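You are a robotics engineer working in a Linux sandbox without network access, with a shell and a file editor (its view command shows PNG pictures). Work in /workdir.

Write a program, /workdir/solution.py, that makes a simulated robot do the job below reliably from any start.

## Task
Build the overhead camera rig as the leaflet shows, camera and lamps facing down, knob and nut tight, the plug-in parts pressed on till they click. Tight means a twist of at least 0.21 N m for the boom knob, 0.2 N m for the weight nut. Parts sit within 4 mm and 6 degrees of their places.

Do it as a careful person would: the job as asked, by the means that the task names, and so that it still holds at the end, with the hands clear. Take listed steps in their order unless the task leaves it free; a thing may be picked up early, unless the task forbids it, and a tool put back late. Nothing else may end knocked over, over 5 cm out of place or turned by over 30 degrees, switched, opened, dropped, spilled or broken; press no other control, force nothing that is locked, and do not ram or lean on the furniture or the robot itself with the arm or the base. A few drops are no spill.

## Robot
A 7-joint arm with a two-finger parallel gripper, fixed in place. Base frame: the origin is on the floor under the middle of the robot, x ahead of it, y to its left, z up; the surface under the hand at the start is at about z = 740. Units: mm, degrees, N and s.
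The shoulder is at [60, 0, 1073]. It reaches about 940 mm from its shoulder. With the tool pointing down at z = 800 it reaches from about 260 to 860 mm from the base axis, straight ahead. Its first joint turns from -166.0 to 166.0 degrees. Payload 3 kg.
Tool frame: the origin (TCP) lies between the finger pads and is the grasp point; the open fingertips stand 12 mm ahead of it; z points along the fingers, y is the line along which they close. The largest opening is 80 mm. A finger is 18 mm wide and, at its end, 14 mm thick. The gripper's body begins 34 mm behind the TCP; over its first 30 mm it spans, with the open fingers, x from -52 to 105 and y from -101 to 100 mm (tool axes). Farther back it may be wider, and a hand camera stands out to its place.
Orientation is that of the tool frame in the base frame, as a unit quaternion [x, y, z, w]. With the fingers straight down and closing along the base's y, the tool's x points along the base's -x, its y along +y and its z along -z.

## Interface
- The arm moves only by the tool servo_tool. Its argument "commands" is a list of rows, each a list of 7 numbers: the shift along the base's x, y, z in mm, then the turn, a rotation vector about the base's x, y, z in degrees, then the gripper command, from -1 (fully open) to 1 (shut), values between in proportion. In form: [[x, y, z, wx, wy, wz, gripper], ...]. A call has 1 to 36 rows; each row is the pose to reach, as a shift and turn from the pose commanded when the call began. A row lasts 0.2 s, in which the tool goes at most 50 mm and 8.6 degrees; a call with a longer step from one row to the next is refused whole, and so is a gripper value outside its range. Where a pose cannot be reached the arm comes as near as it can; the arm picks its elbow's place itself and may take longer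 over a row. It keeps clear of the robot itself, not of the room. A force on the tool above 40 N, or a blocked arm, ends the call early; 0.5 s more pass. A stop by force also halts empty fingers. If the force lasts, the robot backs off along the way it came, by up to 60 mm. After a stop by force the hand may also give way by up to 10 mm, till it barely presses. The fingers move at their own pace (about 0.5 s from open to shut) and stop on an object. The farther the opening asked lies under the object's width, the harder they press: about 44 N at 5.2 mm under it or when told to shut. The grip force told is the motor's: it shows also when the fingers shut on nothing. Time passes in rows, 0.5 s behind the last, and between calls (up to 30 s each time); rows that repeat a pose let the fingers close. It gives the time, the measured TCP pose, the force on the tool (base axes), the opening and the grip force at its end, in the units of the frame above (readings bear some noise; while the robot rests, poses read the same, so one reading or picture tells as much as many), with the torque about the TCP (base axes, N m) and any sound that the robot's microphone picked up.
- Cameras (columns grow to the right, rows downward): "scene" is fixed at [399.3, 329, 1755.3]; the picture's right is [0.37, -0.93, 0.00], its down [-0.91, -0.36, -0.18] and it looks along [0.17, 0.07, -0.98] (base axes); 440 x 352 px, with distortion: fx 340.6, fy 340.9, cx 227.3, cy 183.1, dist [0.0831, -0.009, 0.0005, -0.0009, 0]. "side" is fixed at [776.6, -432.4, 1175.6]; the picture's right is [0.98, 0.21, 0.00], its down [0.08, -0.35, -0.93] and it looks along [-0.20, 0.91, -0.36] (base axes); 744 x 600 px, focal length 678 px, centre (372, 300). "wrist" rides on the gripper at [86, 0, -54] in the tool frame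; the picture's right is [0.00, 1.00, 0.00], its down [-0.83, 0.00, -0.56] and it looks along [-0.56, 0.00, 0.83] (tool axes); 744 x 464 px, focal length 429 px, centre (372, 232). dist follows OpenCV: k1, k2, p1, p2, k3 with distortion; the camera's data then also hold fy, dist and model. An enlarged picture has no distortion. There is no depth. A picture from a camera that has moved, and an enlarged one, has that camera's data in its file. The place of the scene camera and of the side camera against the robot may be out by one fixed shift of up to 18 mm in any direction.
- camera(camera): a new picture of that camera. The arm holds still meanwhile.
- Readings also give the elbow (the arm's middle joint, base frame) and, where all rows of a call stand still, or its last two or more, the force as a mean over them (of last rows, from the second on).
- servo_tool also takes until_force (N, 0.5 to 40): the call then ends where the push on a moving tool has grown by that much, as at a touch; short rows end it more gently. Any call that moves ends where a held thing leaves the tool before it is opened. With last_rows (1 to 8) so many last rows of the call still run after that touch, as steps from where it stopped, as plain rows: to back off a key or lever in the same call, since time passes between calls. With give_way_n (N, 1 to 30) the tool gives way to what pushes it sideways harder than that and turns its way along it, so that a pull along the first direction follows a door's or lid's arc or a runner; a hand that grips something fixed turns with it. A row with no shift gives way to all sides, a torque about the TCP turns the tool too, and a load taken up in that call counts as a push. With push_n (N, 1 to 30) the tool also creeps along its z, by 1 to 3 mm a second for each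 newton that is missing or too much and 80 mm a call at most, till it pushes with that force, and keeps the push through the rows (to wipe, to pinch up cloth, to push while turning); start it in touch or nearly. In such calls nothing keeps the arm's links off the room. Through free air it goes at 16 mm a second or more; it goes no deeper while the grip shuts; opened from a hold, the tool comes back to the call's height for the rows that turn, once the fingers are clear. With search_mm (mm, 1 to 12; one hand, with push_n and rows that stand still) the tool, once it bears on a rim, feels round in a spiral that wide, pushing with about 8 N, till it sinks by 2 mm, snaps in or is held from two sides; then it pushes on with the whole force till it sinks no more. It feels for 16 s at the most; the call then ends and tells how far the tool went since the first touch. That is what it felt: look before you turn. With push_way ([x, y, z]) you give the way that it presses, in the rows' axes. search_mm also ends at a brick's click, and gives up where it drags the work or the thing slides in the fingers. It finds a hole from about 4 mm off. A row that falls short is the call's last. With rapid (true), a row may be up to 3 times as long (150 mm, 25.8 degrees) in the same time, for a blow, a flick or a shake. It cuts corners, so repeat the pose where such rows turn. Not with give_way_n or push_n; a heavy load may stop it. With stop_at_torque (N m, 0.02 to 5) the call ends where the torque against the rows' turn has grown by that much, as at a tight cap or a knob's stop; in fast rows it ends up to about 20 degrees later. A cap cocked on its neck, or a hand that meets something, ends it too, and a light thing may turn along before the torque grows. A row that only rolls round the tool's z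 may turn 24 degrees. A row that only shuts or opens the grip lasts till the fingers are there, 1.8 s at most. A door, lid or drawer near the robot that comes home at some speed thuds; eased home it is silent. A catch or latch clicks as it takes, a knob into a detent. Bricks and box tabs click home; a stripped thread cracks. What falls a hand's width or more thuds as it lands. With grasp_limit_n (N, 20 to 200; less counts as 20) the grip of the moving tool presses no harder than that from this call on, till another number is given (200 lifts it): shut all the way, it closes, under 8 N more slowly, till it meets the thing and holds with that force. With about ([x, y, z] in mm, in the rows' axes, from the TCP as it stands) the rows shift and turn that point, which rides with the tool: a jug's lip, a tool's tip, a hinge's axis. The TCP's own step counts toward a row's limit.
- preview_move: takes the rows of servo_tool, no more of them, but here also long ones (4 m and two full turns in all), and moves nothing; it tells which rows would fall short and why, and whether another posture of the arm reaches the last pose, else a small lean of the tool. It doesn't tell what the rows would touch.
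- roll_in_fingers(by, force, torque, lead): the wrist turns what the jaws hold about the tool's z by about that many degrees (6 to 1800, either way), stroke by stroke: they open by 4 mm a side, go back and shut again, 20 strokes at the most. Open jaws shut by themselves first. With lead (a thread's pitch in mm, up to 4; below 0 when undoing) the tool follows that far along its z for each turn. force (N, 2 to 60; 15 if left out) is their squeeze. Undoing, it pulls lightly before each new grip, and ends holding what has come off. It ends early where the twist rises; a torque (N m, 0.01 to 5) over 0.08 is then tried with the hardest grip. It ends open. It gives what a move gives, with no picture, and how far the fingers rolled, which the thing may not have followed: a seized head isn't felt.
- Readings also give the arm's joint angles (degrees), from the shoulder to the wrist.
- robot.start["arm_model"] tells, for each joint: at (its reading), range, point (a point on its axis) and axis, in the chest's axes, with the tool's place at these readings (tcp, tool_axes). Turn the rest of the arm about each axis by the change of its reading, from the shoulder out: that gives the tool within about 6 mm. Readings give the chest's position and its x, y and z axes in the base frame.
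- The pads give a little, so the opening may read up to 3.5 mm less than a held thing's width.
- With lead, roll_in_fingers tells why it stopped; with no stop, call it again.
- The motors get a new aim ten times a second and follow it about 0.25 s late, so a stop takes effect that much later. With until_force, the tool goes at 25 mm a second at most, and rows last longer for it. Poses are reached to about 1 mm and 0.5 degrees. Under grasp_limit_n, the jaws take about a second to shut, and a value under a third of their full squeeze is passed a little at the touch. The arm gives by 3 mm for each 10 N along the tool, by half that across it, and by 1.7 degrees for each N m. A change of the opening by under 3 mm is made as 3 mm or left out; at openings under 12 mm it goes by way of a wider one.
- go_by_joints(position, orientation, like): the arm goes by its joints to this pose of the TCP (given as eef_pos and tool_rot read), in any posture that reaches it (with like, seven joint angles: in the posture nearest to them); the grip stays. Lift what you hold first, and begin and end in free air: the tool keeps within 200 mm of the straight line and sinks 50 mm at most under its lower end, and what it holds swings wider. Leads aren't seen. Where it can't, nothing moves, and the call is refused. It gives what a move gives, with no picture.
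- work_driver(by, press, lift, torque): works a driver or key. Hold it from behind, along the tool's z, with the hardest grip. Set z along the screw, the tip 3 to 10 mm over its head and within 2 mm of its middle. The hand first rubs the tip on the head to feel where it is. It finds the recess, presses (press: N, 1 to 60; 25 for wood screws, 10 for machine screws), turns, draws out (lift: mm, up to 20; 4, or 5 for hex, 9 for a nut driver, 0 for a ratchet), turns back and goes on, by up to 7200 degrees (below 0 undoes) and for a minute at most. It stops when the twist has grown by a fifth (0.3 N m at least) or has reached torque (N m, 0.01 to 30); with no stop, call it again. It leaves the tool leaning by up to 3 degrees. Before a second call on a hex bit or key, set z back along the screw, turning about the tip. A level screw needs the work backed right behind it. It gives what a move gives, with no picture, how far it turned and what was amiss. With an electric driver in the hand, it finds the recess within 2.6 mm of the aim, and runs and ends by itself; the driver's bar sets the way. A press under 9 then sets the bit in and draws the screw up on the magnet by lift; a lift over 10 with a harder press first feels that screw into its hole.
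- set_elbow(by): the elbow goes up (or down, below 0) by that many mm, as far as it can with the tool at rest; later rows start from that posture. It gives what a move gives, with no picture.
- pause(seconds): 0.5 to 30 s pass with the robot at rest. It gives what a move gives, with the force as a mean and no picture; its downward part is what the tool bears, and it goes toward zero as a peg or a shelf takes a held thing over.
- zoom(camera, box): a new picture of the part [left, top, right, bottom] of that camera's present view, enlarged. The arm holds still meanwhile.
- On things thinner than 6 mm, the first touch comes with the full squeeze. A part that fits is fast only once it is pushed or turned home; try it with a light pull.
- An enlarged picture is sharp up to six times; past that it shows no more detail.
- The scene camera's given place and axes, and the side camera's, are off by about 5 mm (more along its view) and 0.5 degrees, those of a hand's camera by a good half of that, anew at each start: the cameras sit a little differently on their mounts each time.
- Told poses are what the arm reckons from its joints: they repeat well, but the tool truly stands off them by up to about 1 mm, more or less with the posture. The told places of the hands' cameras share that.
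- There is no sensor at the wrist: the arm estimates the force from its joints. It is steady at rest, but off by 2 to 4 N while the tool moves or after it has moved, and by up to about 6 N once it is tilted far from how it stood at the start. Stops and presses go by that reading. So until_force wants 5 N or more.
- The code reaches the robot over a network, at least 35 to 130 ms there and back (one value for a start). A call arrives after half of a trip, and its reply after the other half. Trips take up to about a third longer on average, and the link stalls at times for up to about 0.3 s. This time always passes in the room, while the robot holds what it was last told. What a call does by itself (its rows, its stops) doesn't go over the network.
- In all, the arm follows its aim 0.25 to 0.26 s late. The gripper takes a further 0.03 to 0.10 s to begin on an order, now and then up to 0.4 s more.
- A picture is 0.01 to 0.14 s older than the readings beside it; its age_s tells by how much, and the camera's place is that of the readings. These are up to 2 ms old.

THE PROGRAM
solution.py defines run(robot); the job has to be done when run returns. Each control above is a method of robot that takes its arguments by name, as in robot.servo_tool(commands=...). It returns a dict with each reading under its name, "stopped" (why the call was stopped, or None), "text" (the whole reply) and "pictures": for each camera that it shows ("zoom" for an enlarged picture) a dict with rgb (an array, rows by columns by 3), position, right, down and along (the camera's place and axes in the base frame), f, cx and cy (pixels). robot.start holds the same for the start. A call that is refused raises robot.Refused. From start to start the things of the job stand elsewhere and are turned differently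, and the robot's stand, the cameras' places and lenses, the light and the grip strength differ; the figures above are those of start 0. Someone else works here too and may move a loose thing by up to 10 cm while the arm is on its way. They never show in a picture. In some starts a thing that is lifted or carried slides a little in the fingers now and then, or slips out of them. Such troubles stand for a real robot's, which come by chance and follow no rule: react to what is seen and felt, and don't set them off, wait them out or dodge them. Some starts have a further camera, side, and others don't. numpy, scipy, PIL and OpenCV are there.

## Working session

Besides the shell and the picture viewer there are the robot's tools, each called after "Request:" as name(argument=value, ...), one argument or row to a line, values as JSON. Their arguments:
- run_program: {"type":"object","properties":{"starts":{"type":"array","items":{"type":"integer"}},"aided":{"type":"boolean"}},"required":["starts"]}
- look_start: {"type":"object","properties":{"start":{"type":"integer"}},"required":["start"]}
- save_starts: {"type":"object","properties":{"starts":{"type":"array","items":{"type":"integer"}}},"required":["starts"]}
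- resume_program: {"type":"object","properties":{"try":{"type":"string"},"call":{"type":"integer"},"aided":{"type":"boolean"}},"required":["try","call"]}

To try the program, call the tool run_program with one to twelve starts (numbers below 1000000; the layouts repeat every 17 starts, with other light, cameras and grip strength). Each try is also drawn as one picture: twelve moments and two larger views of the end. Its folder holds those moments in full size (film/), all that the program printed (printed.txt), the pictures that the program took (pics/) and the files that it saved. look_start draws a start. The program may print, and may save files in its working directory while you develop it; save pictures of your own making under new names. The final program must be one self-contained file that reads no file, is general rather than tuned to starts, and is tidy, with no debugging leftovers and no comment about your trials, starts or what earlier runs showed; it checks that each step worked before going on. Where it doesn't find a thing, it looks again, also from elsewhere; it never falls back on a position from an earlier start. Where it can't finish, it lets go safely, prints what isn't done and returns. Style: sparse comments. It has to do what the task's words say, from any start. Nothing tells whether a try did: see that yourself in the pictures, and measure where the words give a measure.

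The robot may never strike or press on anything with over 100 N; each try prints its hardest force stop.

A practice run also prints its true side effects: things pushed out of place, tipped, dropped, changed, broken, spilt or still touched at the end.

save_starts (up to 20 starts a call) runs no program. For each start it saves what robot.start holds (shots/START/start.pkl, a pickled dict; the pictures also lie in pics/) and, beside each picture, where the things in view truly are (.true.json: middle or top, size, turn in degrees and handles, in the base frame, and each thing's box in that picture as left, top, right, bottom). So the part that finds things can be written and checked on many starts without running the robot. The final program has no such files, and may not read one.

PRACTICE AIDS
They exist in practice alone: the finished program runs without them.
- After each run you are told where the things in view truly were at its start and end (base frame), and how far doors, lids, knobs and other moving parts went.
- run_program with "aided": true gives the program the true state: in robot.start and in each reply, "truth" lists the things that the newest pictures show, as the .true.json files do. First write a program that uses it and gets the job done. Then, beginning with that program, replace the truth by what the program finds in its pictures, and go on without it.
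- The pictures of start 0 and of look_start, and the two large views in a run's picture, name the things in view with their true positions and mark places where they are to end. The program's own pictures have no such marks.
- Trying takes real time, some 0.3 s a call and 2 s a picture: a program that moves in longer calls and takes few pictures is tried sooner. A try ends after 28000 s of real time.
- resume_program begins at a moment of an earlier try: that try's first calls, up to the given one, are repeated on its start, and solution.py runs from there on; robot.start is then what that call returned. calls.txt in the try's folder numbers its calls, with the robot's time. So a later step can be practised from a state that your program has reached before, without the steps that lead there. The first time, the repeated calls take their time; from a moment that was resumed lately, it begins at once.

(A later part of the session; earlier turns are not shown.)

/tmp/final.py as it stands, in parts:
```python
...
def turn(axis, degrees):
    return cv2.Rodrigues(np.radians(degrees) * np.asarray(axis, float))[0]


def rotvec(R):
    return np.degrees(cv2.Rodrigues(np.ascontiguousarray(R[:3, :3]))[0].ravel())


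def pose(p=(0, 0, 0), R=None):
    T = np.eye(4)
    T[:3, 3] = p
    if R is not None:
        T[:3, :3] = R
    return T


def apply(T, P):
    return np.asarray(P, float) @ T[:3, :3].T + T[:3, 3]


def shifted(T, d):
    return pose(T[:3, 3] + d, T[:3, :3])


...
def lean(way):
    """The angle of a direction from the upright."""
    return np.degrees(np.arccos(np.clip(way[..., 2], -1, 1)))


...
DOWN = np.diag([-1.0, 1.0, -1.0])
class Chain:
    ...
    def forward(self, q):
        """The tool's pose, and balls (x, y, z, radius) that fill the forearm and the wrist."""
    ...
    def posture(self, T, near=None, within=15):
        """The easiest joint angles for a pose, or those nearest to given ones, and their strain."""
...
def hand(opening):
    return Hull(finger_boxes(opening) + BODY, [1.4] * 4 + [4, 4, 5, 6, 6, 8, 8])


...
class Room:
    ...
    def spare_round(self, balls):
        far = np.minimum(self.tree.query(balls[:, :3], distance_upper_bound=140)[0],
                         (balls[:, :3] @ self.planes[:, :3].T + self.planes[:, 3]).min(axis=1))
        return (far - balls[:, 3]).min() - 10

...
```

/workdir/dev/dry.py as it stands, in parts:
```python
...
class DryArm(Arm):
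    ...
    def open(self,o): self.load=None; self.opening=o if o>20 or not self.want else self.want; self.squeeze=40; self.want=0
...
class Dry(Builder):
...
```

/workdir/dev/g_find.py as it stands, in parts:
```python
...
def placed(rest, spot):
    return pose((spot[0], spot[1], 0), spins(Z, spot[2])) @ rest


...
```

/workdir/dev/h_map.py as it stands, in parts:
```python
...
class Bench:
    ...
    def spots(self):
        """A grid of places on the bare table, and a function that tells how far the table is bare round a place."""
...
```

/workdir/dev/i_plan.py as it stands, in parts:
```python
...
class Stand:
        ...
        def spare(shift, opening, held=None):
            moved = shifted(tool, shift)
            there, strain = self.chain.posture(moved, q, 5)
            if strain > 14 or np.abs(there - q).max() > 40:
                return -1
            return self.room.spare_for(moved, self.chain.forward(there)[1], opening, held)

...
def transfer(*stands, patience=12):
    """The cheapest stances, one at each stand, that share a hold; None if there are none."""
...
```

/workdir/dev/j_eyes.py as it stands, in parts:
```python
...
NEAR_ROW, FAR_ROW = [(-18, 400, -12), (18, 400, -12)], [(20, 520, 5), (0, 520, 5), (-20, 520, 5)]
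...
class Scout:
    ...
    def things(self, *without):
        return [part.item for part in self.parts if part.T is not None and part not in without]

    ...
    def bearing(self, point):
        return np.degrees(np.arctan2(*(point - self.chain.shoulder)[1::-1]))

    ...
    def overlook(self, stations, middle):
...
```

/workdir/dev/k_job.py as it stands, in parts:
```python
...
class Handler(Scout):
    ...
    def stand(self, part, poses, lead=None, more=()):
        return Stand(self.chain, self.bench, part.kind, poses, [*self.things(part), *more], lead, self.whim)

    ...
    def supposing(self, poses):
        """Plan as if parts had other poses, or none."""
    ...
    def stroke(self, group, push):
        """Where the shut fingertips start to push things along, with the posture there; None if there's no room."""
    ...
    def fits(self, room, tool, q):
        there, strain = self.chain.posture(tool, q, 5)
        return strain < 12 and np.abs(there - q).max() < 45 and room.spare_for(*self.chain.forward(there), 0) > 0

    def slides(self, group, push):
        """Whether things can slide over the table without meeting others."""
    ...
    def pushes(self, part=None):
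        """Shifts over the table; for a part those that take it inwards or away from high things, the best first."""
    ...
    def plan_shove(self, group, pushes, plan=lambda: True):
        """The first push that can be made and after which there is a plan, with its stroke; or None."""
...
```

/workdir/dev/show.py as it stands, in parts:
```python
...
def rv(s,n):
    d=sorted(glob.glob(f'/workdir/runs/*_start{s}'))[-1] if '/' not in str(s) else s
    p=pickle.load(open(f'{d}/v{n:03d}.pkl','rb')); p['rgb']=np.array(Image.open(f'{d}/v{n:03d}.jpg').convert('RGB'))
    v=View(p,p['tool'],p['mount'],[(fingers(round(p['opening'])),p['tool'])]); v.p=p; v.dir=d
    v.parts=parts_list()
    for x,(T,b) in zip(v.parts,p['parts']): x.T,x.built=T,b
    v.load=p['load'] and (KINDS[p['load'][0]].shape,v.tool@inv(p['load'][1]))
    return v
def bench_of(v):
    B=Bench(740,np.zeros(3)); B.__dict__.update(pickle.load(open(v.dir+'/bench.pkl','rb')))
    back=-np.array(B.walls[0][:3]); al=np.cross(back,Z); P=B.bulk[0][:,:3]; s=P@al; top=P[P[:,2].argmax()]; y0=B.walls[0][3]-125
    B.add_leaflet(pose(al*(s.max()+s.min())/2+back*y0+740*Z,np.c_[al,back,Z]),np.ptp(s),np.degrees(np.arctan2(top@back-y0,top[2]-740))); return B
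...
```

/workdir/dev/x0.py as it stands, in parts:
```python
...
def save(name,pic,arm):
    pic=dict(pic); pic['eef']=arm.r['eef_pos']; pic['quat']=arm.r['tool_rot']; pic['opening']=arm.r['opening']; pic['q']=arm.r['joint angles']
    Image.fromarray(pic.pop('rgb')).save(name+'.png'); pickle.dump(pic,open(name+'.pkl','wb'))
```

```bash
cd /workdir && cat dev/i_plan.py; cat dev/e_room.py
```

```text
RANDOM = np.random.default_rng(0)


def grid(spans, step, most):
    lines = [np.linspace(lo, hi, min(most, int((hi - lo) / step) // 2 * 2 + 1)) for lo, hi in spans]
    return np.array(list(itertools.product(*lines)))


@functools.cache
def holds(kind):
    """The tool's poses in a part's frame that grip it, with their widths, costs and a number for each bearing."""
    found = []
    for rank, (axis, width, *spans) in enumerate(kind.grips):
        plane, y = np.delete(np.eye(3), axis, axis=0), np.eye(3)[axis]
        origin = y * kind.shape.middle
        face = grid(spans, 1, 31) @ plane + origin
        tcps = grid([(lo - 10.5, hi + 10.5) for lo, hi in spans], 1.4, 25) @ plane + origin
        for angle, flip in itertools.product(np.radians(np.arange(0, 360, 15)), (1, -1)):
            z = np.array([np.cos(angle), np.sin(angle)]) @ plane
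            R = np.c_[np.cross(flip * y, z), flip * y, z]
            u, w = ((face @ way) - (tcps @ way)[:, None] for way in (R[:, 0], z))
            touch = (np.abs(u) < 8.5) & (w > -8.5) & (w < 11.5)
            share = touch / (touch.sum(axis=1, keepdims=True) + 1e-9)
            mean_u, mean_w = (share * u).sum(axis=1), (share * w).sum(axis=1)
            length = np.sqrt(12 * np.abs((share * (u ** 2 + w ** 2)).sum(axis=1) - mean_u ** 2 - mean_w ** 2))
            own = kind.shape.cloud[::3] @ R - (tcps @ R)[:, None]
            fouls = np.any((own[..., 2] < -31) & (np.abs(own[..., 0]) < 25), axis=1)
            cost = 30 / (length + 0.1) + np.abs(mean_u) / 3 + np.abs(mean_w) / 8 + 1.5 * (rank > 0)
            cost += np.linalg.norm(tcps[:, :2], axis=1) / (1 if kind.soft else 12) + 3 * (R[2] @ unit(EYE) > 0.9)
            bearing = len(found) and found[-1][3] + 1
            found += [(pose(tcps[i], R), width, cost[i], bearing) for i in np.flatnonzero((length > 5.5) & ~fouls)]
    return [np.array(column) for column in zip(*found)]


def lean_cost(degrees):
    return degrees / 25 + (degrees / 45) ** 3


@dataclasses.dataclass
class Stance:
    """How the hand stands at a part: back leads the open hand away, lift the loaded one."""

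    T: np.ndarray
    load: Load
    opening: float
    back: np.ndarray
    lift: float
    q: np.ndarray
    cost: float

    @property
    def tool(self):
        return self.T @ self.load.hold


class Stand:
    """The poses that a part may have at one end of a move, among other things; a seat has a lead.

    whim adds chance to the costs, so that a move that failed is planned otherwise the next time.
    """

    def __init__(self, chain, bench, kind, poses, others, lead=None, whim=0):
        self.chain, self.bench, self.kind, self.lead, self.whim = chain, bench, kind, lead, whim
        self.poses = np.array([T @ S for T in poses for S in kind.alike()])
        self.room = bench.room(others)

    def rough_costs(self):
        """For each pose and hold the cost of the hand's lean; infinite where the hand is too low."""
        H, widths = holds(self.kind)[:2]
        floors, index = np.unique(self.poses[:, 2].round(3), axis=0, return_inverse=True)
        costs = []
        for floor in floors - (0, 0, 0, self.bench.height):
            planes = floor @ H
            leaning = lean(-planes[:, :3])
            ok = (leaning < 78) & (planes[:, 3] > 13)
            ok[ok] = hand(int(widths.max()) + 8).above(planes[ok]) > -0.05
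            bottom = (self.kind.shape.corners @ floor[:3]).min() + floor[3]
            if self.lead or (bottom > 100 and abs(floor[2]) > 0.98):
                ok[ok] = Hull(finger_boxes(40), bottom + self.kind.skirt).above(planes[ok]) > -0.05
            costs.append(np.where(ok, lean_cost(leaning), np.inf))
        costs = np.array(costs, np.float32)[index.ravel()]
        if self.lead:
            costs[:, np.linalg.norm(H[:, :2, 3], axis=1) > 110] = np.inf
            if self.kind.joint == "screw":
                costs[:, (H[:, 2, 2] > -0.99) | (np.linalg.norm(H[:, :2, 3], axis=1) > 0.1)] = np.inf
        return costs

    def stance(self, T, load):
        """The stance for one pose and hold, or None."""
        tool = T @ load.hold
        free = ((q, s) for q, s in self.chain.postures(tool) if self.room.spare_round(self.chain.forward(q)[1]) > 2)
        q, strain = next(free, (None, None))
        if q is None:
            return None
        if self.lead and self.kind.joint == "screw":
            if min(self.room.spare(hand(int(load.width) + 8), tool @ S) for S in self.kind.alike(30)) < -2:
                return None
        own = apply(inv(load.hold), self.kind.shape.cloud)

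        def spare(shift, opening, held=None):
            moved = shifted(tool, shift)
            there, strain = self.chain.posture(moved, q, 5)
            if strain > 14 or np.abs(there - q).max() > 40:
                return -1
            return self.room.spare_for(moved, self.chain.forward(there)[1], opening, held)

        def leaves(shift, opening):
            return spare(shift, opening) >= 0 and hand(opening).spare(own - shift @ tool[:3, :3]) > -0.5

        lift = (self.lead or 12) + 8
        if spare(lift * Z, load.width, load) < 0:
            if self.lead or min(spare(lift * Z, load.width), spare(50 * Z, load.width, load)) < 0:
                return None
            lift = 50
        for clear in (4,) if self.lead else (7, 4):
            opening = int(min(load.width + 2 * clear, 80))
            room = spare(0 * Z, opening)
            for back in (-tool[:3, 2], Z) if room > -0.05 else ():
                if all(leaves(far * back, opening) for far in (60, 30, 12, 0)):
                    cost = strain / 2 + lean_cost(lean(-tool[:3, 2])) + 2 * max(1 - room / 6, 0)
                    return Stance(T, load, opening, 60 * back, lift, q, cost + (clear < 7 and not self.lead))
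        return None

    def best(self, load):
        """The cheapest stance for a hold, or None."""
        tools, hull = self.poses @ load.hold, hand(int(min(load.width + 8, 80)))
        easy = np.full(len(tools), np.inf)
        for i, tool in enumerate(tools):
            low = hull.above(tool[2] - (0, 0, 0, self.bench.height)) < -0.05
            if tool[2, 2] < -0.15 and not low and self.room.spare(hull, tool) > -0.05:
                easy[i] = self.chain.posture(tool)[1] / 2 + lean_cost(lean(-tool[:3, 2]))
        chance, best, best_cost = self.whim * RANDOM.random(len(tools)), None, np.inf
        for i in np.argsort(easy + chance):
            if easy[i] + chance[i] >= best_cost - 0.3:
                break
            stance = self.stance(self.poses[i], load)
            if stance and stance.cost + chance[i] < best_cost:
                best, best_cost = stance, stance.cost + chance[i]
        return best


def transfer(*stands, patience=12):
    """The cheapest stances, one at each stand, that share a hold; None if there are none."""
    kind = stands[0].kind
    H, widths, costs, bearings = holds(kind)
    costs = costs + stands[0].whim * RANDOM.random(bearings.max() + 1)[bearings]
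    least = costs + sum(stand.rough_costs().min(axis=0) for stand in stands)
    tried, best, best_cost = {}, None, np.inf
    for i in np.argsort(least):
        if least[i] >= best_cost - 0.5 or (best and patience < 2):
            break
        alike = tried.setdefault(bearings[i], [])
        if len(alike) > 2 or any(np.linalg.norm(H[i, :3, 3] - p) < 4 for p in alike):
            continue
        alike.append(H[i, :3, 3])
        patience -= bool(best)
        stances = []
        for stand in stands:
            stances.append(stand.best(Load(kind, H[i], widths[i])))
            if not stances[-1]:
                break
        else:
            cost = costs[i] + sum(stance.cost for stance in stances)
            if cost < best_cost:
                best, best_cost = stances, cost
    return best


def roomy_sites(bench, shoulder, things):
    """Poses for the rig's base, the best first: well on the table and out of the arm's way to the things."""
    P, inland = bench.spots()
    P = P[(inland(P) > 90) & (np.abs(np.linalg.norm((P - shoulder)[:, :2], axis=1) - 550) < 150)]
    cloud = np.vstack([apply(T, shape.corners) for shape, T in things])[:, :2]
    lanes = cKDTree(np.vstack([cloud + far * unit(shoulder[:2] - cloud) for far in range(0, 250, 40)]))
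    P = P[cKDTree(cloud).query(P[:, :2])[0] > 100]
    yaws = np.radians(np.arange(0, 360, 15))
    outline = np.array([[0, 0, 0], [-90, 0, 0], [70, 0, 0], [145, 70, 0], [145, -70, 0]])
    F = P[:, None, None] + outline @ spins(Z, yaws).transpose(0, 2, 1)
    reach = np.abs(np.linalg.norm((F - shoulder)[..., :2], axis=-1) - 550).max(axis=2)
    mark = lanes.query(F[..., :2])[0].clip(0, 150).mean(axis=2) + inland(F).min(axis=2).clip(0, 160)
    mark = mark - (reach - 140).clip(0) - 0.1 * np.linalg.norm(P[:, :2] - cloud.mean(axis=0), axis=1)[:, None]
    sites = []
    while len(sites) < 5 and mark.max(initial=-np.inf) > -np.inf:
        i, k = np.unravel_index(mark.argmax(), mark.shape)
        sites.append(pose(P[i], spins(Z, yaws[k])))
        mark[np.ix_(np.linalg.norm(P - P[i], axis=1) < 100, np.cos(yaws - yaws[k]) > 0)] = -np.inf
    return sites


def parking_spots(bench, shoulder, things, kind, near):
    """A few free places on the table that are easy to reach."""
    P, inland = bench.spots()
    cloud = np.vstack([apply(T, shape.cloud) for shape, T in things])
    radius = min(kind.shape.radius, 60)
    room = cKDTree(cloud[:, :2]).query(P[:, :2])[0] - radius
    high = cKDTree(np.vstack([cloud[cloud[:, 2] > bench.height + 70, :2], shoulder[:2]])).query(P[:, :2])[0]
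    reach = np.abs(np.linalg.norm((P - shoulder)[:, :2], axis=1) - 540)
    mark = room.clip(0, 90) + high.clip(0, 200) / 2 + inland(P).clip(0, 150) / 2 - (reach - 60).clip(0)
    mark -= 0.1 * np.linalg.norm(P - near, axis=1)
    mark[(room < 20) | (inland(P) < radius + 30)] = -np.inf
    spots = []
    while len(spots) < 4 and mark.max(initial=-np.inf) > -np.inf:
        spots.append(P[mark.argmax()])
        mark[np.linalg.norm(P - spots[-1], axis=1) < 90] = -np.inf
    return spots


def waypoints(chain, ends, trail):
    """Sets of postures that may lie on a way between two others, the plainest first."""
    near = list(trail)
    for q in ends:
        T = chain.forward(q)[0]
        inward = unit((chain.shoulder - T[:3, 3]) * (1, 1, 0))
        high, aside = max(chain.shoulder[2] + 90 - T[2, 3], 20) * Z, np.cross(inward, Z)
        ways = [50 * Z, 120 * Z, high, -70 * T[:3, 2], -160 * T[:3, 2], 70 * inward + 50 * Z, 120 * inward + high,
                60 * aside + 50 * Z, -60 * aside + 50 * Z]
        home = pose(chain.shoulder + 100 * Z - 430 * inward, np.c_[inward, aside, -Z])
        options = [chain.posture(shifted(T, way), q, 8) for way in ways] + [chain.posture(home)]
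        near += [there for there, strain in options if strain < 14]
    yield near
    for _ in range(3):
        about = [q + RANDOM.normal(0, 5, 7) * RANDOM.uniform(0.3, 3) - (0, 5, 0, 0, 0, 0, 0) for q in ends * 25]
        high = ends[0] + RANDOM.random((20, 7)) * (ends[1] - ends[0])
        high[:, 1] -= RANDOM.uniform(10, 45, 20)
        near = near + [q for q in (*about, *high) if chain.strain(q) < 14]
        yield near


def find_way(chain, room, ends, opening, load, trail):
    """Postures between which the arm can swing to a goal, each with the speed that the room there allows."""
    tools, speeds = [chain.forward(q)[0] for q in ends], {}
    given = np.array([min(12, room.spare_for(*chain.forward(q), opening, load)) - 1 for q in ends])

    def speed(a, b, length):
        n, pace = int(length + np.abs(a - b).max()) // 12 + 2, 1.0
        for s in (1, 0, *RANDOM.permutation(np.arange(1, n)) / n):
            T, balls = chain.forward(a + s * (b - a))
            far = np.array([sum(gap(T, end)) for end in tools])
            spare = room.spare_for(T, balls, opening, load)
            near_self = np.linalg.norm((T[:3, 3] - chain.shoulder)[:2]) < 250
            if near_self or T[2, 2] > -0.1 or spare < min(8, *(given + 0.08 * (far - 250).clip(0))):
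                return 0
            pace = pace if spare > min(11, *(given + 0.15 * far)) else 0.3
        return pace

    usable = functools.cache(lambda *q: speed(np.array(q), np.array(q), 0))
    for points in waypoints(chain, ends, trail):
        nodes = np.array(ends + [q for q in points if usable(*q)])
        spots = np.array([chain.forward(q)[0][:3, 3] for q in nodes])
        lengths = np.linalg.norm(spots - spots[:, None], axis=2) + np.abs(nodes - nodes[:, None]).max(axis=2)
        while len(speeds) < 1500:
            costs = lengths + 90
            for leg, pace in speeds.items():
                costs[leg] = costs[leg] / pace ** 2 if pace else np.inf
            far, before = dijkstra(costs, indices=1, return_predecessors=True)
            if far[0] == np.inf:
                break
            way = [0]
            while way[-1] != 1:
                way.append(before[way[-1]])
            legs = list(zip(way, way[1:]))
            new = [leg for leg in legs if leg not in speeds]
            if not new:
                return [(nodes[leg[1]], speeds[leg]) for leg in legs]
            for a, b in {new[0], new[-1]}:
                speeds[a, b] = speeds[b, a] = speed(nodes[a], nodes[b], lengths[a, b])
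    return []


# The boom's long end droops on its pole till the knob clamps it.
DROOP = nudged(np.eye(4), np.r_[0, 0, 0, 2.3 * Y], 11.5 * X)


class Part:
    """A place in the rig, and the pose of the thing that is meant for it (None while unknown)."""

    def __init__(self, kind, parent=None, at=(0, 0, 0), lead=0):
        self.kind, self.parent, self.at, self.lead = kind, parent, at, lead
        self.T, self.last, self.clamp, self.up, self.fast = None, None, None, Z, kind.joint == "loose"
        self.built = self.perched = self.stuck = self.missing = self.blocked = False

    def lose(self, near):
        self.T, self.last = None, near.copy()
        self.built = self.perched = self.stuck = False

    def oriented(self, T):
        """A pose as seen, turned over if the part is plain and its top was last known to point the other way."""
        return T @ self.kind.flip if self.kind.plain and T[:3, 2] @ (self.up + Z / 2) < -0.2 else T

    @property
    def item(self):
        droops = self.built and self.clamp and not self.clamp.fast
        return self.kind.shape, self.T @ DROOP if droops else self.T

    @property
    def seat(self):
        return self.parent.T @ pose(self.at)


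def parts_list():
    """The parts in the leaflet's order; the lead is how far each slides into its seat."""
    base = Part(BASE)
    thick = Part(THICK, base, (0, 0, 20), 21)
    thin = Part(THIN, thick, (0, 0, 85), 19)
    boom = Part(BOOM, thin, (0, 0, 79.8), 32)
    boom.clamp = Part(KNOB, thin, (0, 0, 99.6), 13)
    camera = Part(CAMERA, boom, (135, 0, -8.1), 23)
    microphone = Part(MICROPHONE, boom, (62, 0, 13.6), 11)
    return [
        base, thick, thin, boom, boom.clamp,
        *(Part(WEIGHT, boom, (-70, 0, 13.6 + 10 * k), 42 - 10 * k) for k in range(3)),
        Part(NUT, boom, (-70, 0, 43.6), 12), camera, Part(BATTERY, camera, (0, 0, 38), 5),
        *(Part(LAMP, boom, (135, side * 62, -2.2), 14) for side in (1, -1)),
        microphone, Part(WINDSHIELD, microphone, (0, 0, 30), 18)]


def assembled(parts, site):
    """The parts' poses in the finished rig."""
    poses = {parts[0]: site}
    for part in parts[1:]:
        poses[part] = poses[part.parent] @ pose(part.at)
    return poses


def effort(chain, bench, parts, site, limit):
    """How much work it is to build at a site, up to a limit, and the parts that would be out of reach there."""
    now, blocked, total = {part: part.T for part in parts}, [], 0
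    for part, seat in assembled(parts, site).items():
        T, now[part] = now[part], None
        if part.parent and total < limit:
            others = [(p.kind.shape, U) for p, U in now.items() if U is not None]
            source = [] if T is None else [Stand(chain, bench, part.kind, [T], others)]
            target = Stand(chain, bench, part.kind, [seat], others, part.lead)
            stances = transfer(*source, target, patience=1)
            if stances:
                total += sum(stance.cost for stance in stances) / 8
            elif not transfer(target, patience=1):
                total += 100
            elif transfer(*source, patience=1):
                total += 3
            else:
                present = [p.item for p in parts if p.T is not None and p is not part]
                total += 3 if transfer(Stand(chain, bench, part.kind, [T], present), patience=1) else 10
                blocked.append(part)
        now[part] = seat
    return total, blocked


EYE = np.array([86.0, 0, -54])
BODY = [
    [(-22, 22), (-102, 102), (-60, -34)], [(-31, 31), (-102, 102), (-100, -60)],
    [(-52, -30), (-17, 17), (-93, -51)], [(70, 105), (-14, 14), (-77, -38)], [(30, 75), (-6, 6), (-100, -62)],
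    [(-45, 45), (-100, 100), (-135, -100)], [(-45, 45), (-45, 45), (-160, -135)]]


class Hull:
    """Boxes (spans along x, y, z) that move together, each with the distance it has to keep."""

    def __init__(self, boxes, margins):
        self.lo, self.hi = np.array(boxes, np.float32).transpose(2, 0, 1)[..., None]
        self.margins = np.broadcast_to(np.float32(margins), len(boxes))
        self.corners = np.array([corner for box in boxes for corner in itertools.product(*box)], float)

    def spare(self, P, extra=0):
        """The least room beyond the margins, up to 15 mm, from points in the hull's own frame."""
        P = np.ascontiguousarray(P.T, np.float32)
        near = np.all((P > self.lo.min(axis=0) - 25) & (P < self.hi.max(axis=0) + 25), axis=0)
        out = np.maximum(np.maximum(self.lo - P[:, near], P[:, near] - self.hi), 0)
        room = (np.sqrt(np.sum(out * out, axis=1)) - self.margins[:, None]).min(axis=0)
        return float((room - np.broadcast_to(extra, len(near))[near]).min(initial=15))

    def above(self, plane):
        """The least room beyond the margins from planes in the hull's own frame."""
        return (plane[..., :3] @ self.corners.T + plane[..., 3:] - np.repeat(self.margins, 8)).min(axis=-1)


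def finger_boxes(opening, grow=0):
    return [[(-9.5 - grow, 9.5 + grow), sorted((s * opening / 2, s * (opening / 2 + thick + grow))), z]
            for s in (-1, 1) for thick, z in ((14, (-9, 12 + grow)), (26, (-34, -9)))]


@functools.cache
def hand(opening):
    return Hull(finger_boxes(opening) + BODY, [1.4] * 4 + [4, 4, 5, 6, 6, 8, 8])


@functools.cache
def fingers(opening):
    return Shape(*(Block(*box) for box in finger_boxes(opening, 1.2)), step=30)


@functools.cache
def hull_of(shape):
    return Hull([list(zip(s.lo, s.hi)) for s in shape.solids], 2.0)


class Room:
    """What the arm has to keep clear of: points with an extra margin each, and planes."""

    def __init__(self, things, fixtures, planes):
        clouds = [np.c_[apply(T, shape.cloud), np.zeros(len(shape.cloud))] for shape, T in things]
        points = np.vstack([*clouds, *fixtures, [0, 0, 0, 0]])
        self.tree, self.extra, self.planes = cKDTree(points[:, :3]), points[:, 3], np.array(planes)
        self.points = np.float32([*points.T[:3], np.ones(len(points))])

    def spare(self, hull, T):
        return min(hull.spare((np.float32(inv(T)[:3]) @ self.points).T, self.extra), hull.above(self.planes @ T).min())

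    def spare_round(self, balls):
        far = np.minimum(self.tree.query(balls[:, :3], distance_upper_bound=140)[0],
                         (balls[:, :3] @ self.planes[:, :3].T + self.planes[:, 3]).min(axis=1))
        return (far - balls[:, 3]).min() - 10

    def spare_for(self, tool, balls, opening, load=None):
        """The room left round the arm, the hand and what it holds."""
        room = min(self.spare_round(balls), self.spare(hand(round(opening)), tool))
        return min(room, self.spare(hull_of(load.kind.shape), tool @ inv(load.hold))) if load else room
```

```bash
cd /workdir && cat > /tmp/d237.py <<'E'
import sys; sys.argv=sys.argv[:1]
exec(open('/workdir/dev/dry.py').read())
J=Dry(237,0)
v=rv('/workdir/runs/050_start237',142); B=J.bench=bench_of(v); J.inland=B.spots()[1]
J.overlook(NEAR_ROW[:1],B.centre); J.charted=True
for p,o in zip(J.parts,v.parts): p.T=o.T; p.built=o.built; p.fast=p.fast or o.built
J.site=J.base.T
print([(p.kind.name,p.built) for p in J.parts])
mic=J.parts[13]
print('walls',B.walls, 'boards',[(T[:3,3],T[:3,:3].round(2)) for s,T in B.boards])
rest=[r for r in mic.kind.rests if abs(r[2,2])<.5][0]
for yaw in range(0,180,30):
    T=placed(shifted(rest,740*Z),(758,546,np.radians(yaw))); m=apply(T,mic.kind.shape.middle); T=shifted(T,(758-m[0],546-m[1],0)); mic.T=T
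    rig=[p for p in J.parts if p.built]
    t=time.time()
    out=[yaw,T[:2,2].round(1),'dist to board',min(cKDTree(apply(U,s.cloud)).query(apply(T,mic.kind.shape.cloud))[0].min() for s,U in B.boards).round(),'inland',J.inland(apply(T,mic.kind.shape.middle)[None])]
    with J.supposing(dict.fromkeys(rig[1:])|{J.base:shifted(J.base.T,(200,-500,0))}):
        out+=['no rig: take',bool(transfer(J.stand(mic,[mic.T]),patience=1)),'pushes',len(J.pushes(mic)),'slides',sum(J.slides([mic],p) for p in J.pushes(mic)),'shove',bool(J.plan_shove([mic],J.pushes(mic)))]
    print(*out,round(time.time()-t),flush=True)
E
timeout 550 python3 /tmp/d237.py; grep -n "class Bench" -A75 dev/h_map.py
```

```text
[('base', True), ('thick pole', np.True_), ('thin pole', np.True_), ('boom', np.True_), ('boom knob', np.True_), ('counterweight', np.True_), ('counterweight', np.True_), ('counterweight', np.True_), ('weight nut', np.True_), ('camera', np.True_), ('battery', np.True_), ('lamp', np.True_), ('lamp', np.False_), ('microphone', False), ('windshield', False)]
walls [[np.float64(-0.702225499193145), np.float64(-0.7119545970641521), np.float64(0.0), np.float64(1060.2222792934667)]] boards [(array([746., 578., 740.]), array([[ 1.,  1.,  0.],
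       [-1.,  1.,  0.],
       [ 0., -0.,  1.]])), (array([746., 578., 740.]), array([[ 1.,  1.,  0.],
       [-1.,  1.,  0.],
       [ 0., -0.,  1.]]))]
53:class Bench:
54-    """The table top, what is bare of it, and the fixed things on it."""
55-
56-    CELL, SIZE = 5.0, 320
57-
58-    def __init__(self, height, centre):
59-        self.height, self.centre, self.boards, self.walls, self.bulk = height, centre, [], [], []
60-        self.corner = np.r_[centre[:2] - self.CELL * self.SIZE / 2, 0]
61-        self.bare = self.clutter = np.zeros((self.SIZE,) * 2, bool)
62-
63-    def add_leaflet(self, foot, width, slant):
64-        board = Shape(Block(width, (0, 6), (0, 305)), step=8), foot @ pose(R=turn(X, -slant))
65-        stand = Shape(Block(width, (10, 95), (0, 20)), step=8), foot
66-        back = foot[:3, 1]
67-        self.boards, self.walls = [board, stand], [[*-back, back @ foot[:3, 3] + 125]]
68-        self.bulk = [np.c_[apply(T, shape.cloud), np.full(len(shape.cloud), 4)] for shape, T in self.boards]
69-
70-    def chart(self, views, things):
71-        """Mark where the views show bare wood, and where something else that is not one of the things."""
72-        plane = self.corner + self.height * Z, self.CELL * X, self.CELL * Y, (self.SIZE,) * 2
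73-        layers = uncovered(views, [*things, *self.boards])
74-        seen = np.array([view.flatten(cv2.erode(free, np.ones((5, 5))), *plane) > 0.99 for view, free in layers])
75-        wood = np.array([view.flatten(view.paints[-1], *plane) > 0.3 for view in views]) & seen
76-        self.bare = wood.sum(axis=0) > 0.6 * seen.sum(axis=0)
77-        clutter = (seen.any(axis=0) & ~wood.any(axis=0)).astype(np.uint8)
78-        self.clutter = cv2.morphologyEx(clutter, cv2.MORPH_OPEN, np.ones((4, 4))) > 0
79-        for thing in things:
80-            self.claim(*thing)
81-
82-    def cell(self, P):
83-        index = np.round((P - self.corner) / self.CELL).astype(int).clip(0, self.SIZE - 1)
84-        return index[..., 1], index[..., 0]
85-
86-    def cells(self, mask):
87-        return self.corner + self.CELL * np.argwhere(mask)[:, ::-1] @ np.eye(2, 3) + self.height * Z
88-
89-    def claim(self, shape, T):
90-        """The table round a known part is no clutter."""
91-        tree = cKDTree(apply(T, shape.cloud)[:, :2])
92-        far = tree.query(self.cells(np.ones_like(self.bare))[:, :2], distance_upper_bound=40)[0]
93-        self.clutter = self.clutter & (far.reshape(self.bare.shape) > 30)
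94-        self.bare = self.bare | (far.reshape(self.bare.shape) < 12)
95-
96-    def room(self, things, planes=()):
97-        rim = self.clutter & (cv2.erode(self.clutter.astype(np.uint8), np.ones((3, 3))) == 0)
98-        rim[::3, ::3] = self.clutter[::3, ::3]
99-        P = self.cells(rim)
100-        clutter = [np.c_[P + height * Z, np.zeros(len(P))] for height in (12, 32)]
101-        return Room(things, self.bulk + clutter, [[0, 0, 1, -self.height], *self.walls, *planes])
102-
103-    def spots(self):
104-        """A grid of places on the bare table, and a function that tells how far the table is bare round a place."""
105-        bare = cv2.morphologyEx(self.bare.astype(np.uint8), cv2.MORPH_CLOSE, np.ones((4, 4))) & ~self.clutter
106-        far = cv2.distanceTransform(bare.astype(np.uint8), cv2.DIST_L2, 5) * self.CELL
107-        lattice = np.zeros_like(self.bare)
108-        lattice[::4, ::4] = True
109-        return self.cells(lattice & (far > 30)), lambda P: far[self.cell(P)]
110-
111-
112-def calibrated(mount, base, views, table, doubt):
113-    """The camera's pose on the hand that brings the sightings of the base together."""
114-    rows, misses = [np.diag(1 / np.array([2, 2, 2, 0.25, 0.25, 0.25, 20, 20, doubt]))], [np.zeros(9)]
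115-    misses[0][8] = (table - base[2, 3]) / doubt
116-    middle = apply(base, 20 * Z)
117-    for view in views:
118-        D, score = fit([(BASE.shape, base)], [view], (5, 5, 5, 0.01, 0.01, 2), sigmas=(4, 2, 1, 0.6))
119-        if score > 0.4 and view.sees(apply(base, BASE.shape.corners)).mean() > 0.9:
120-            R, ray = view.tool[:3, :3], middle - view.eye
121-            weight = (np.eye(3) - 0.6 * np.outer(unit(ray), unit(ray))) * 600 / np.linalg.norm(ray)
122-            rows.append(weight @ np.c_[-R, np.radians(np.cross(ray, R.T).T), np.eye(3)])
123-            misses.append(weight @ (apply(D, middle) - middle))
124-    x = np.linalg.lstsq(np.vstack(rows), np.concatenate(misses), rcond=None)[0]
125-    log("calibration", len(rows), x, (np.vstack(rows) @ x - np.concatenate(misses))[9:].std())  # DEV
126-    return nudged(mount, x[:6], mount[:3, 3])Traceback (most recent call last):
  File "/tmp/d237.py", line 18, in <module>
    out+=['no rig: take',bool(transfer(J.stand(mic,[mic.T]),patience=1)),'pushes',len(J.pushes(mic)),'slides',sum(J.slides([mic],p) for p in J.pushes(mic)),'shove',bool(J.plan_shove([mic],J.pushes(mic)))]
                                                                                      ~~~~~~~~^^^^^
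  File "<string>", line 225, in pushes
  File "<string>", line 38, in apply
TypeError: 'NoneType' object is not subscriptable
```

```bash
cd /workdir && sed -i 's/with J.supposing(dict.fromkeys(rig\[1:\])|{J.base:shifted(J.base.T,(200,-500,0))}):/with J.supposing({p:shifted(p.T,(-400,200,0)) for p in rig}):/; s/,142); B/,143); B/' /tmp/d237.py && timeout 550 python3 /tmp/d237.py; python3 - <<'E'
from PIL import Image
d='/workdir/runs/049_start237/pics/'
ims=[Image.open(d+f'{n}_wrist.png').convert('RGB') for n in (692,695)]
W=Image.new('RGB',(1488,464)); [W.paste(i,(744*k,0)) for k,i in enumerate(ims)]; W.save('/tmp/m.png')
E
```

```text
[('base', True), ('thick pole', np.True_), ('thin pole', np.True_), ('boom', np.True_), ('boom knob', np.True_), ('counterweight', np.True_), ('counterweight', np.True_), ('counterweight', np.True_), ('weight nut', np.True_), ('camera', np.True_), ('battery', np.True_), ('lamp', np.True_), ('lamp', np.False_), ('microphone', False), ('windshield', False)]
walls [[np.float64(-0.702225499193145), np.float64(-0.7119545970641521), np.float64(0.0), np.float64(1060.2222792934667)]] boards [(array([746., 578., 740.]), array([[ 1.,  1.,  0.],
       [-1.,  1.,  0.],
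       [ 0., -0.,  1.]])), (array([746., 578., 740.]), array([[ 1.,  1.,  0.],
       [-1.,  1.,  0.],
       [ 0., -0.,  1.]]))]
0 [1. 0.] dist to board 1.0 inland [14.] no rig: take False pushes 16 slides 14 shove False 1
30 [1. 0.] dist to board 1.0 inland [14.] no rig: take False pushes 16 slides 10 shove False 1
60 [0. 1.] dist to board 1.0 inland [14.] no rig: take False pushes 15 slides 11 shove False 1
90 [0. 1.] dist to board 1.0 inland [14.] no rig: take False pushes 16 slides 14 shove False 1
120 [-0.  1.] dist to board 5.0 inland [14.] no rig: take False pushes 15 slides 15 shove False 1
150 [-1.  0.] dist to board 4.0 inland [14.] no rig: take False pushes 15 slides 17 shove False 1
```

View /tmp/m.png

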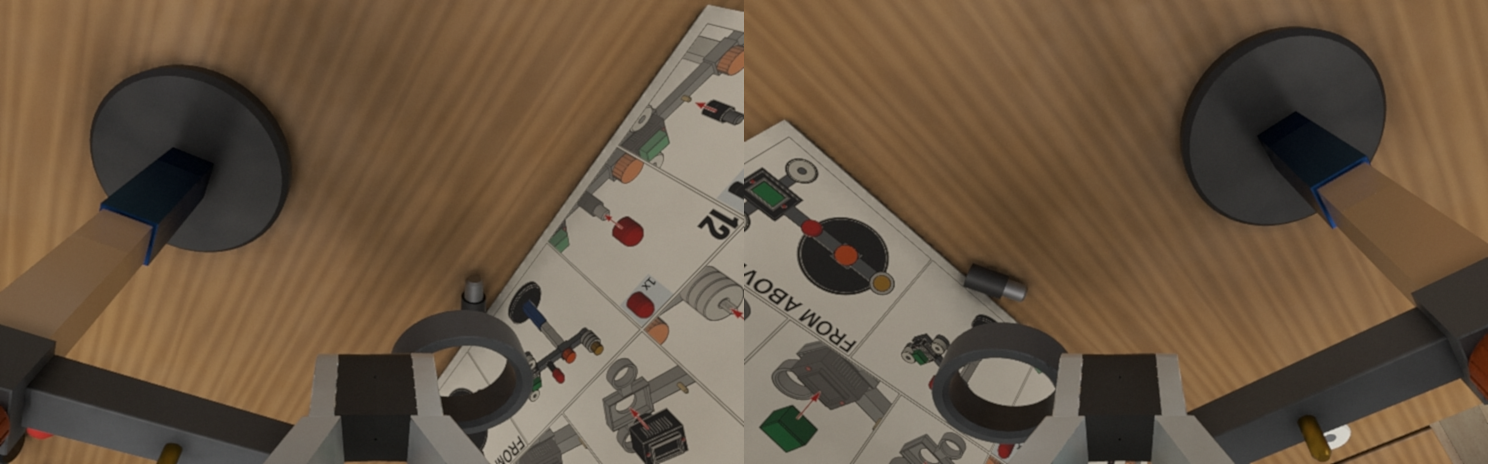

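```bash
cd /workdir && cat > /tmp/d237b.py <<'E'
src=open('/tmp/d237.py').read().split('for yaw in range')[0]; exec(src)
def plan_drag(self,part,tilts=(15,25,35,45),verbose=False):
    room, own = self.bench.room(self.things(part)), apply(part.T, part.kind.shape.cloud)
    face = own[own[:, 2] > own[:, 2].max() - 1]
    inner = face[np.argsort(np.linalg.norm(face - self.chain.shoulder, axis=1))[:len(face) // 3 + 1]]
    tops = face.mean(axis=0), inner.mean(axis=0)
    pushes = [push for push in self.pushes(part) if self.slides([part], push)]
    for push, top, tilt, yaw in itertools.product(pushes, tops, tilts, range(0, 360, 45)):
        R = turn(Z, self.bearing(top)) @ turn(Y, -tilt) @ turn(Z, yaw) @ DOWN
        lowest_tip = -np.sign(R[2].round(2)) * (9, 14, 12)
        tool = pose(top - R @ lowest_tip, R)
        q, stops = self.chain.posture(tool)[0], (50 * Z, 0 * Z, push / 2, push, push + 50 * Z)
        if verbose and push is pushes[0] and top is tops[0]:
            print(tilt,yaw,q is not None and (round(self.chain.posture(tool)[1]),round(room.spare_round(self.chain.forward(q)[1])),round(room.spare(hand(0),tool),1),[bool(self.fits(room, shifted(tool, d), q)) for d in stops]))
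        if q is not None and all(self.fits(room, shifted(tool, d), q) for d in stops):
            return push,tilt,yaw
rig=[p for p in J.parts if p.built]
for yaw in (120,150):
    T=placed(shifted(rest,740*Z),(758,546,np.radians(yaw))); m=apply(T,mic.kind.shape.middle); T=shifted(T,(758-m[0],546-m[1],0)); mic.T=T
    with J.supposing({p:shifted(p.T,(-400,200,0)) for p in rig}):
        t=time.time(); print(yaw,'no rig',plan_drag(J,mic,(15,25,35,45,55),yaw==120),time.time()-t,flush=True)
    t=time.time(); print('rig',plan_drag(J,mic),time.time()-t,flush=True)
    for far in (90,140,200,260):
        for a in range(0,360,30):
            push=far*np.array([np.cos(np.radians(a)),np.sin(np.radians(a)),0])
            if J.slides(rig,push):
                with J.supposing({p:shifted(p.T,push) for p in rig}): r=plan_drag(J,mic)
                print(far,a,'stroke',bool(J.stroke(rig,push)),r,flush=True)
    break
E
timeout 570 python3 /tmp/d237b.py 2>&1 | tail -n +3
```

```text
       [-1.,  1.,  0.],
       [ 0., -0.,  1.]])), (array([746., 578., 740.]), array([[ 1.,  1.,  0.],
       [-1.,  1.,  0.],
       [ 0., -0.,  1.]]))]
15 0 False
15 45 False
15 90 False
15 135 False
15 180 False
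15 225 False
15 270 False
15 315 False
25 0 False
25 45 False
25 90 False
25 135 False
25 180 False
25 225 False
25 270 False
25 315 False
35 0 (18, -38, np.float64(-1.0), [False, False, False, False, False])
35 45 False
35 90 False
35 135 False
35 180 (19, -38, -5.1, [False, False, True, False, False])
35 225 False
35 270 False
35 315 False
45 0 (5, -16, np.float64(-19.4), [False, False, False, False, False])
45 45 (7, -23, np.float64(-2.9), [False, False, False, False, False])
45 90 (7, -19, np.float64(-14.6), [False, False, False, False, False])
45 135 (7, -18, np.float64(-2.9), [False, False, False, False, False])
45 180 (5, -16, -2.8, [False, False, True, False, False])
45 225 (28, -23, np.float64(-2.9), [False, False, False, False, False])
45 270 (7, -19, np.float64(-14.6), [False, False, False, False, False])
45 315 (7, -18, np.float64(-2.9), [False, False, False, False, False])
55 0 (7, 10, np.float64(-36.9), [False, False, False, False, False])
55 45 (8, 7, np.float64(-17.0), [False, False, False, False, False])
55 90 (8, 10, np.float64(-30.6), [False, False, False, False, False])
55 135 (8, 10, np.float64(-17.0), [False, False, False, False, False])
55 180 (7, 10, 11.0, [False, True, True, False, False])
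55 225 (17, 7, np.float64(-17.0), [False, False, False, False, False])
55 270 (8, 10, np.float64(-30.6), [False, False, False, False, False])
55 315 (8, 10, np.float64(-17.0), [False, False, False, False, False])
120 no rig None 1.1080644130706787
rig None 0.9643468856811523
```

```bash
cd /workdir && cat > /tmp/d237c.py <<'E'
src=open('/tmp/d237.py').read().split('for yaw in range')[0]; exec(src)
for p in J.parts[:13]: p.built=True
J.parts[12].T=J.parts[12].seat
def plan_drag(self,part,tilts=(15,25,35,45,55,62),turns=(0,20,-20,40,-40),verbose=False):
    room, own = self.bench.room(self.things(part)), apply(part.T, part.kind.shape.cloud)
    face = own[own[:, 2] > own[:, 2].max() - 1]
    inner = face[np.argsort(np.linalg.norm(face - self.chain.shoulder, axis=1))[:len(face) // 3 + 1]]
    tops = face.mean(axis=0), inner.mean(axis=0)
    pushes = [push for push in self.pushes(part) if self.slides([part], push)]
    for turned, top, tilt, yaw in itertools.product(turns, tops, tilts, range(0, 360, 45)):
        R = turn(Z, self.bearing(top)+turned) @ turn(Y, -tilt) @ turn(Z, yaw) @ DOWN
        lowest_tip = -np.sign(R[2].round(2)) * (9, 14, 12)
        tool = pose(top - R @ lowest_tip, R)
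        if room.spare(hand(0),tool)<0: continue
        q,back=self.chain.posture(tool)[0],12*Z-40*R[:,2]
        if q is None or not all(self.fits(room, shifted(tool, d), q) for d in (0*Z,8*Z,back)): continue
        for push in pushes:
            if all(self.fits(room, shifted(tool, d), q) for d in (push/2,push,push+back)):
                return push,turned,tilt,yaw
rig=[p for p in J.parts if p.built]
for yaw in (120,):
    T=placed(shifted(rest,740*Z),(758,546,np.radians(yaw))); m=apply(T,mic.kind.shape.middle); T=shifted(T,(758-m[0],546-m[1],0)); mic.T=T
    with J.supposing({p:shifted(p.T,(-400,200,0)) for p in rig}):
        t=time.time(); print(yaw,'no rig',plan_drag(J,mic),time.time()-t,flush=True)
    t=time.time(); print('rig',plan_drag(J,mic),time.time()-t,flush=True)
    for far in (90,140,200,260):
        for a in range(0,360,30):
            push=far*np.array([np.cos(np.radians(a)),np.sin(np.radians(a)),0])
            if J.slides(rig,push):
                with J.supposing({p:shifted(p.T,push) for p in rig}): r=plan_drag(J,mic)
                print(far,a,'stroke',bool(J.stroke(rig,push)),r,flush=True)
E
timeout 570 python3 /tmp/d237c.py 2>&1 | tail -n +7
```

```text
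120 no rig (array([-38., -25.,   0.]), 0, 45, 180) 0.06687712669372559
rig None 0.4313681125640869
90 0 stroke True None
90 30 stroke True None
90 60 stroke True None
90 90 stroke True None
90 120 stroke True None
90 150 stroke True None
90 180 stroke False None
90 210 stroke False None
90 240 stroke False None
90 270 stroke True None
90 300 stroke True None
90 330 stroke True None
140 0 stroke True None
140 30 stroke True None
140 60 stroke True None
140 90 stroke True (array([-26., -86.,   0.]), 20, 62, 180)
140 120 stroke True (array([-22., -39.,   0.]), 20, 55, 180)
140 150 stroke True None
140 180 stroke False None
140 210 stroke False None
140 240 stroke False None
140 270 stroke True None
140 300 stroke True None
140 330 stroke True (array([-36., -28.,   0.]), 0, 55, 180)
200 0 stroke True (array([-30., -33.,   0.]), -20, 45, 180)
200 150 stroke True (array([-15., -89.,   0.]), 0, 45, 180)
200 180 stroke False None
200 210 stroke False None
200 240 stroke False None
200 270 stroke False None
200 300 stroke True (array([-29., -34.,   0.]), -20, 45, 180)
200 330 stroke True (array([-30., -34.,   0.]), 0, 45, 180)
260 150 stroke True (array([-36., -27.,   0.]), 0, 45, 180)
260 180 stroke False (array([-31., -32.,   0.]), 20, 55, 180)
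260 210 stroke False None
260 240 stroke False (array([-44.,  -7.,   0.]), 20, 55, 180)
260 270 stroke False (array([-40., -21.,   0.]), 0, 45, 180)
260 330 stroke True (array([-29., -35.,   0.]), 0, 45, 180)
```

```bash
cd /workdir && grep -n "MICROPHONE\b" -A6 dev/c_parts.py | head -40; cat > /tmp/d237d.py <<'E'
src=open('/tmp/d237.py').read().split('for yaw in range')[0]; exec(src)
for p in J.parts[:13]: p.built=True
J.parts[12].T=J.parts[12].seat
rig=[p for p in J.parts if p.built]
foot=B.boards[1][1]; print('slant',rotvec(inv(foot)@B.boards[0][1]))
bulk=[b.copy() for b in B.bulk]
for yaw in (135,120,150,105,165,45):
    T=placed(shifted(rest,740*Z),(758,546,np.radians(yaw))); m=apply(T,mic.kind.shape.middle); T=shifted(T,(758-m[0],546-m[1],0)); mic.T=T
    board,U=B.boards[0]; d=-apply(inv(U),apply(T,mic.kind.shape.cloud))[:,1].max(); mic.T=T=shifted(T,d*foot[:3,1])
    for extra in (4,2,0,-1.3):
        B.bulk=[np.c_[b[:,:3],np.where(b[:,2]<790,extra,4)] for b in bulk]
        with J.supposing({p:shifted(p.T,(-400,200,0)) for p in rig}):
            t=time.time(); r=transfer(J.stand(mic,[mic.T]),patience=1)
            print(yaw,round(d),extra,r and (r[0].load.width,r[0].load.hold[:3,3],round(lean(-r[0].tool[:3,2])),r[0].lift,round(r[0].cost,1)),round(time.time()-t,1),flush=True)
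E
timeout 570 python3 /tmp/d237d.py 2>&1 | tail -n +7
```

```text
100:MICROPHONE = Kind("microphone", Shape(
101-    Rod(19.7, (0, 30), "black", blind(6.5, 12)), Rod(14, (30, 45.5), "steel"),
102-    Rod((14, 10), (45.5, 47.6), "steel", rims=(1,)), step=1.5),
103-    0, "black", [SIDE, UP], [(1, 20, AXIS, (1, 29)), (2, 48, (-4, 4), (-4, 4))], joint="snap")
104-WINDSHIELD = Kind("windshield", Shape(
105-    Rod(28, (0, 17.5), "red", blind(15, 17)), Rod((28, 25.2), (17.5, 24.4), "red", rims=()),
106-    Rod((25.2, 13.2), (24.4, 30), "red", rims=()), step=1.5),
slant [-22.  -0.   0.]
135 7 4 None 0.4
135 7 2 None 0.3
135 7 0 None 0.3
135 7 -1.3 None 0.3
120 5 4 None 0.3
120 5 2 None 0.3
120 5 0 None 0.3
120 5 -1.3 None 0.3
150 2 4 None 0.3
150 2 2 None 0.3
150 2 0 None 0.3
150 2 -1.3 None 0.3
105 1 4 None 0.3
105 1 2 None 0.3
105 1 0 None 0.3
105 1 -1.3 None 0.3
165 -3 4 None 0.3
165 -3 2 None 0.3
165 -3 0 None 0.3
165 -3 -1.3 None 0.3
45 -7 4 (np.int64(20), array([8., 0., 5.]), 45, 20, np.float64(5.8)) 0.3
45 -7 2 (np.int64(20), array([8., 0., 5.]), 45, 20, np.float64(5.8)) 0.3
45 -7 0 (np.int64(20), array([8., 0., 5.]), 45, 20, np.float64(5.8)) 0.3
45 -7 -1.3 (np.int64(20), array([8., 0., 5.]), 45, 20, np.float64(5.8)) 0.3
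```

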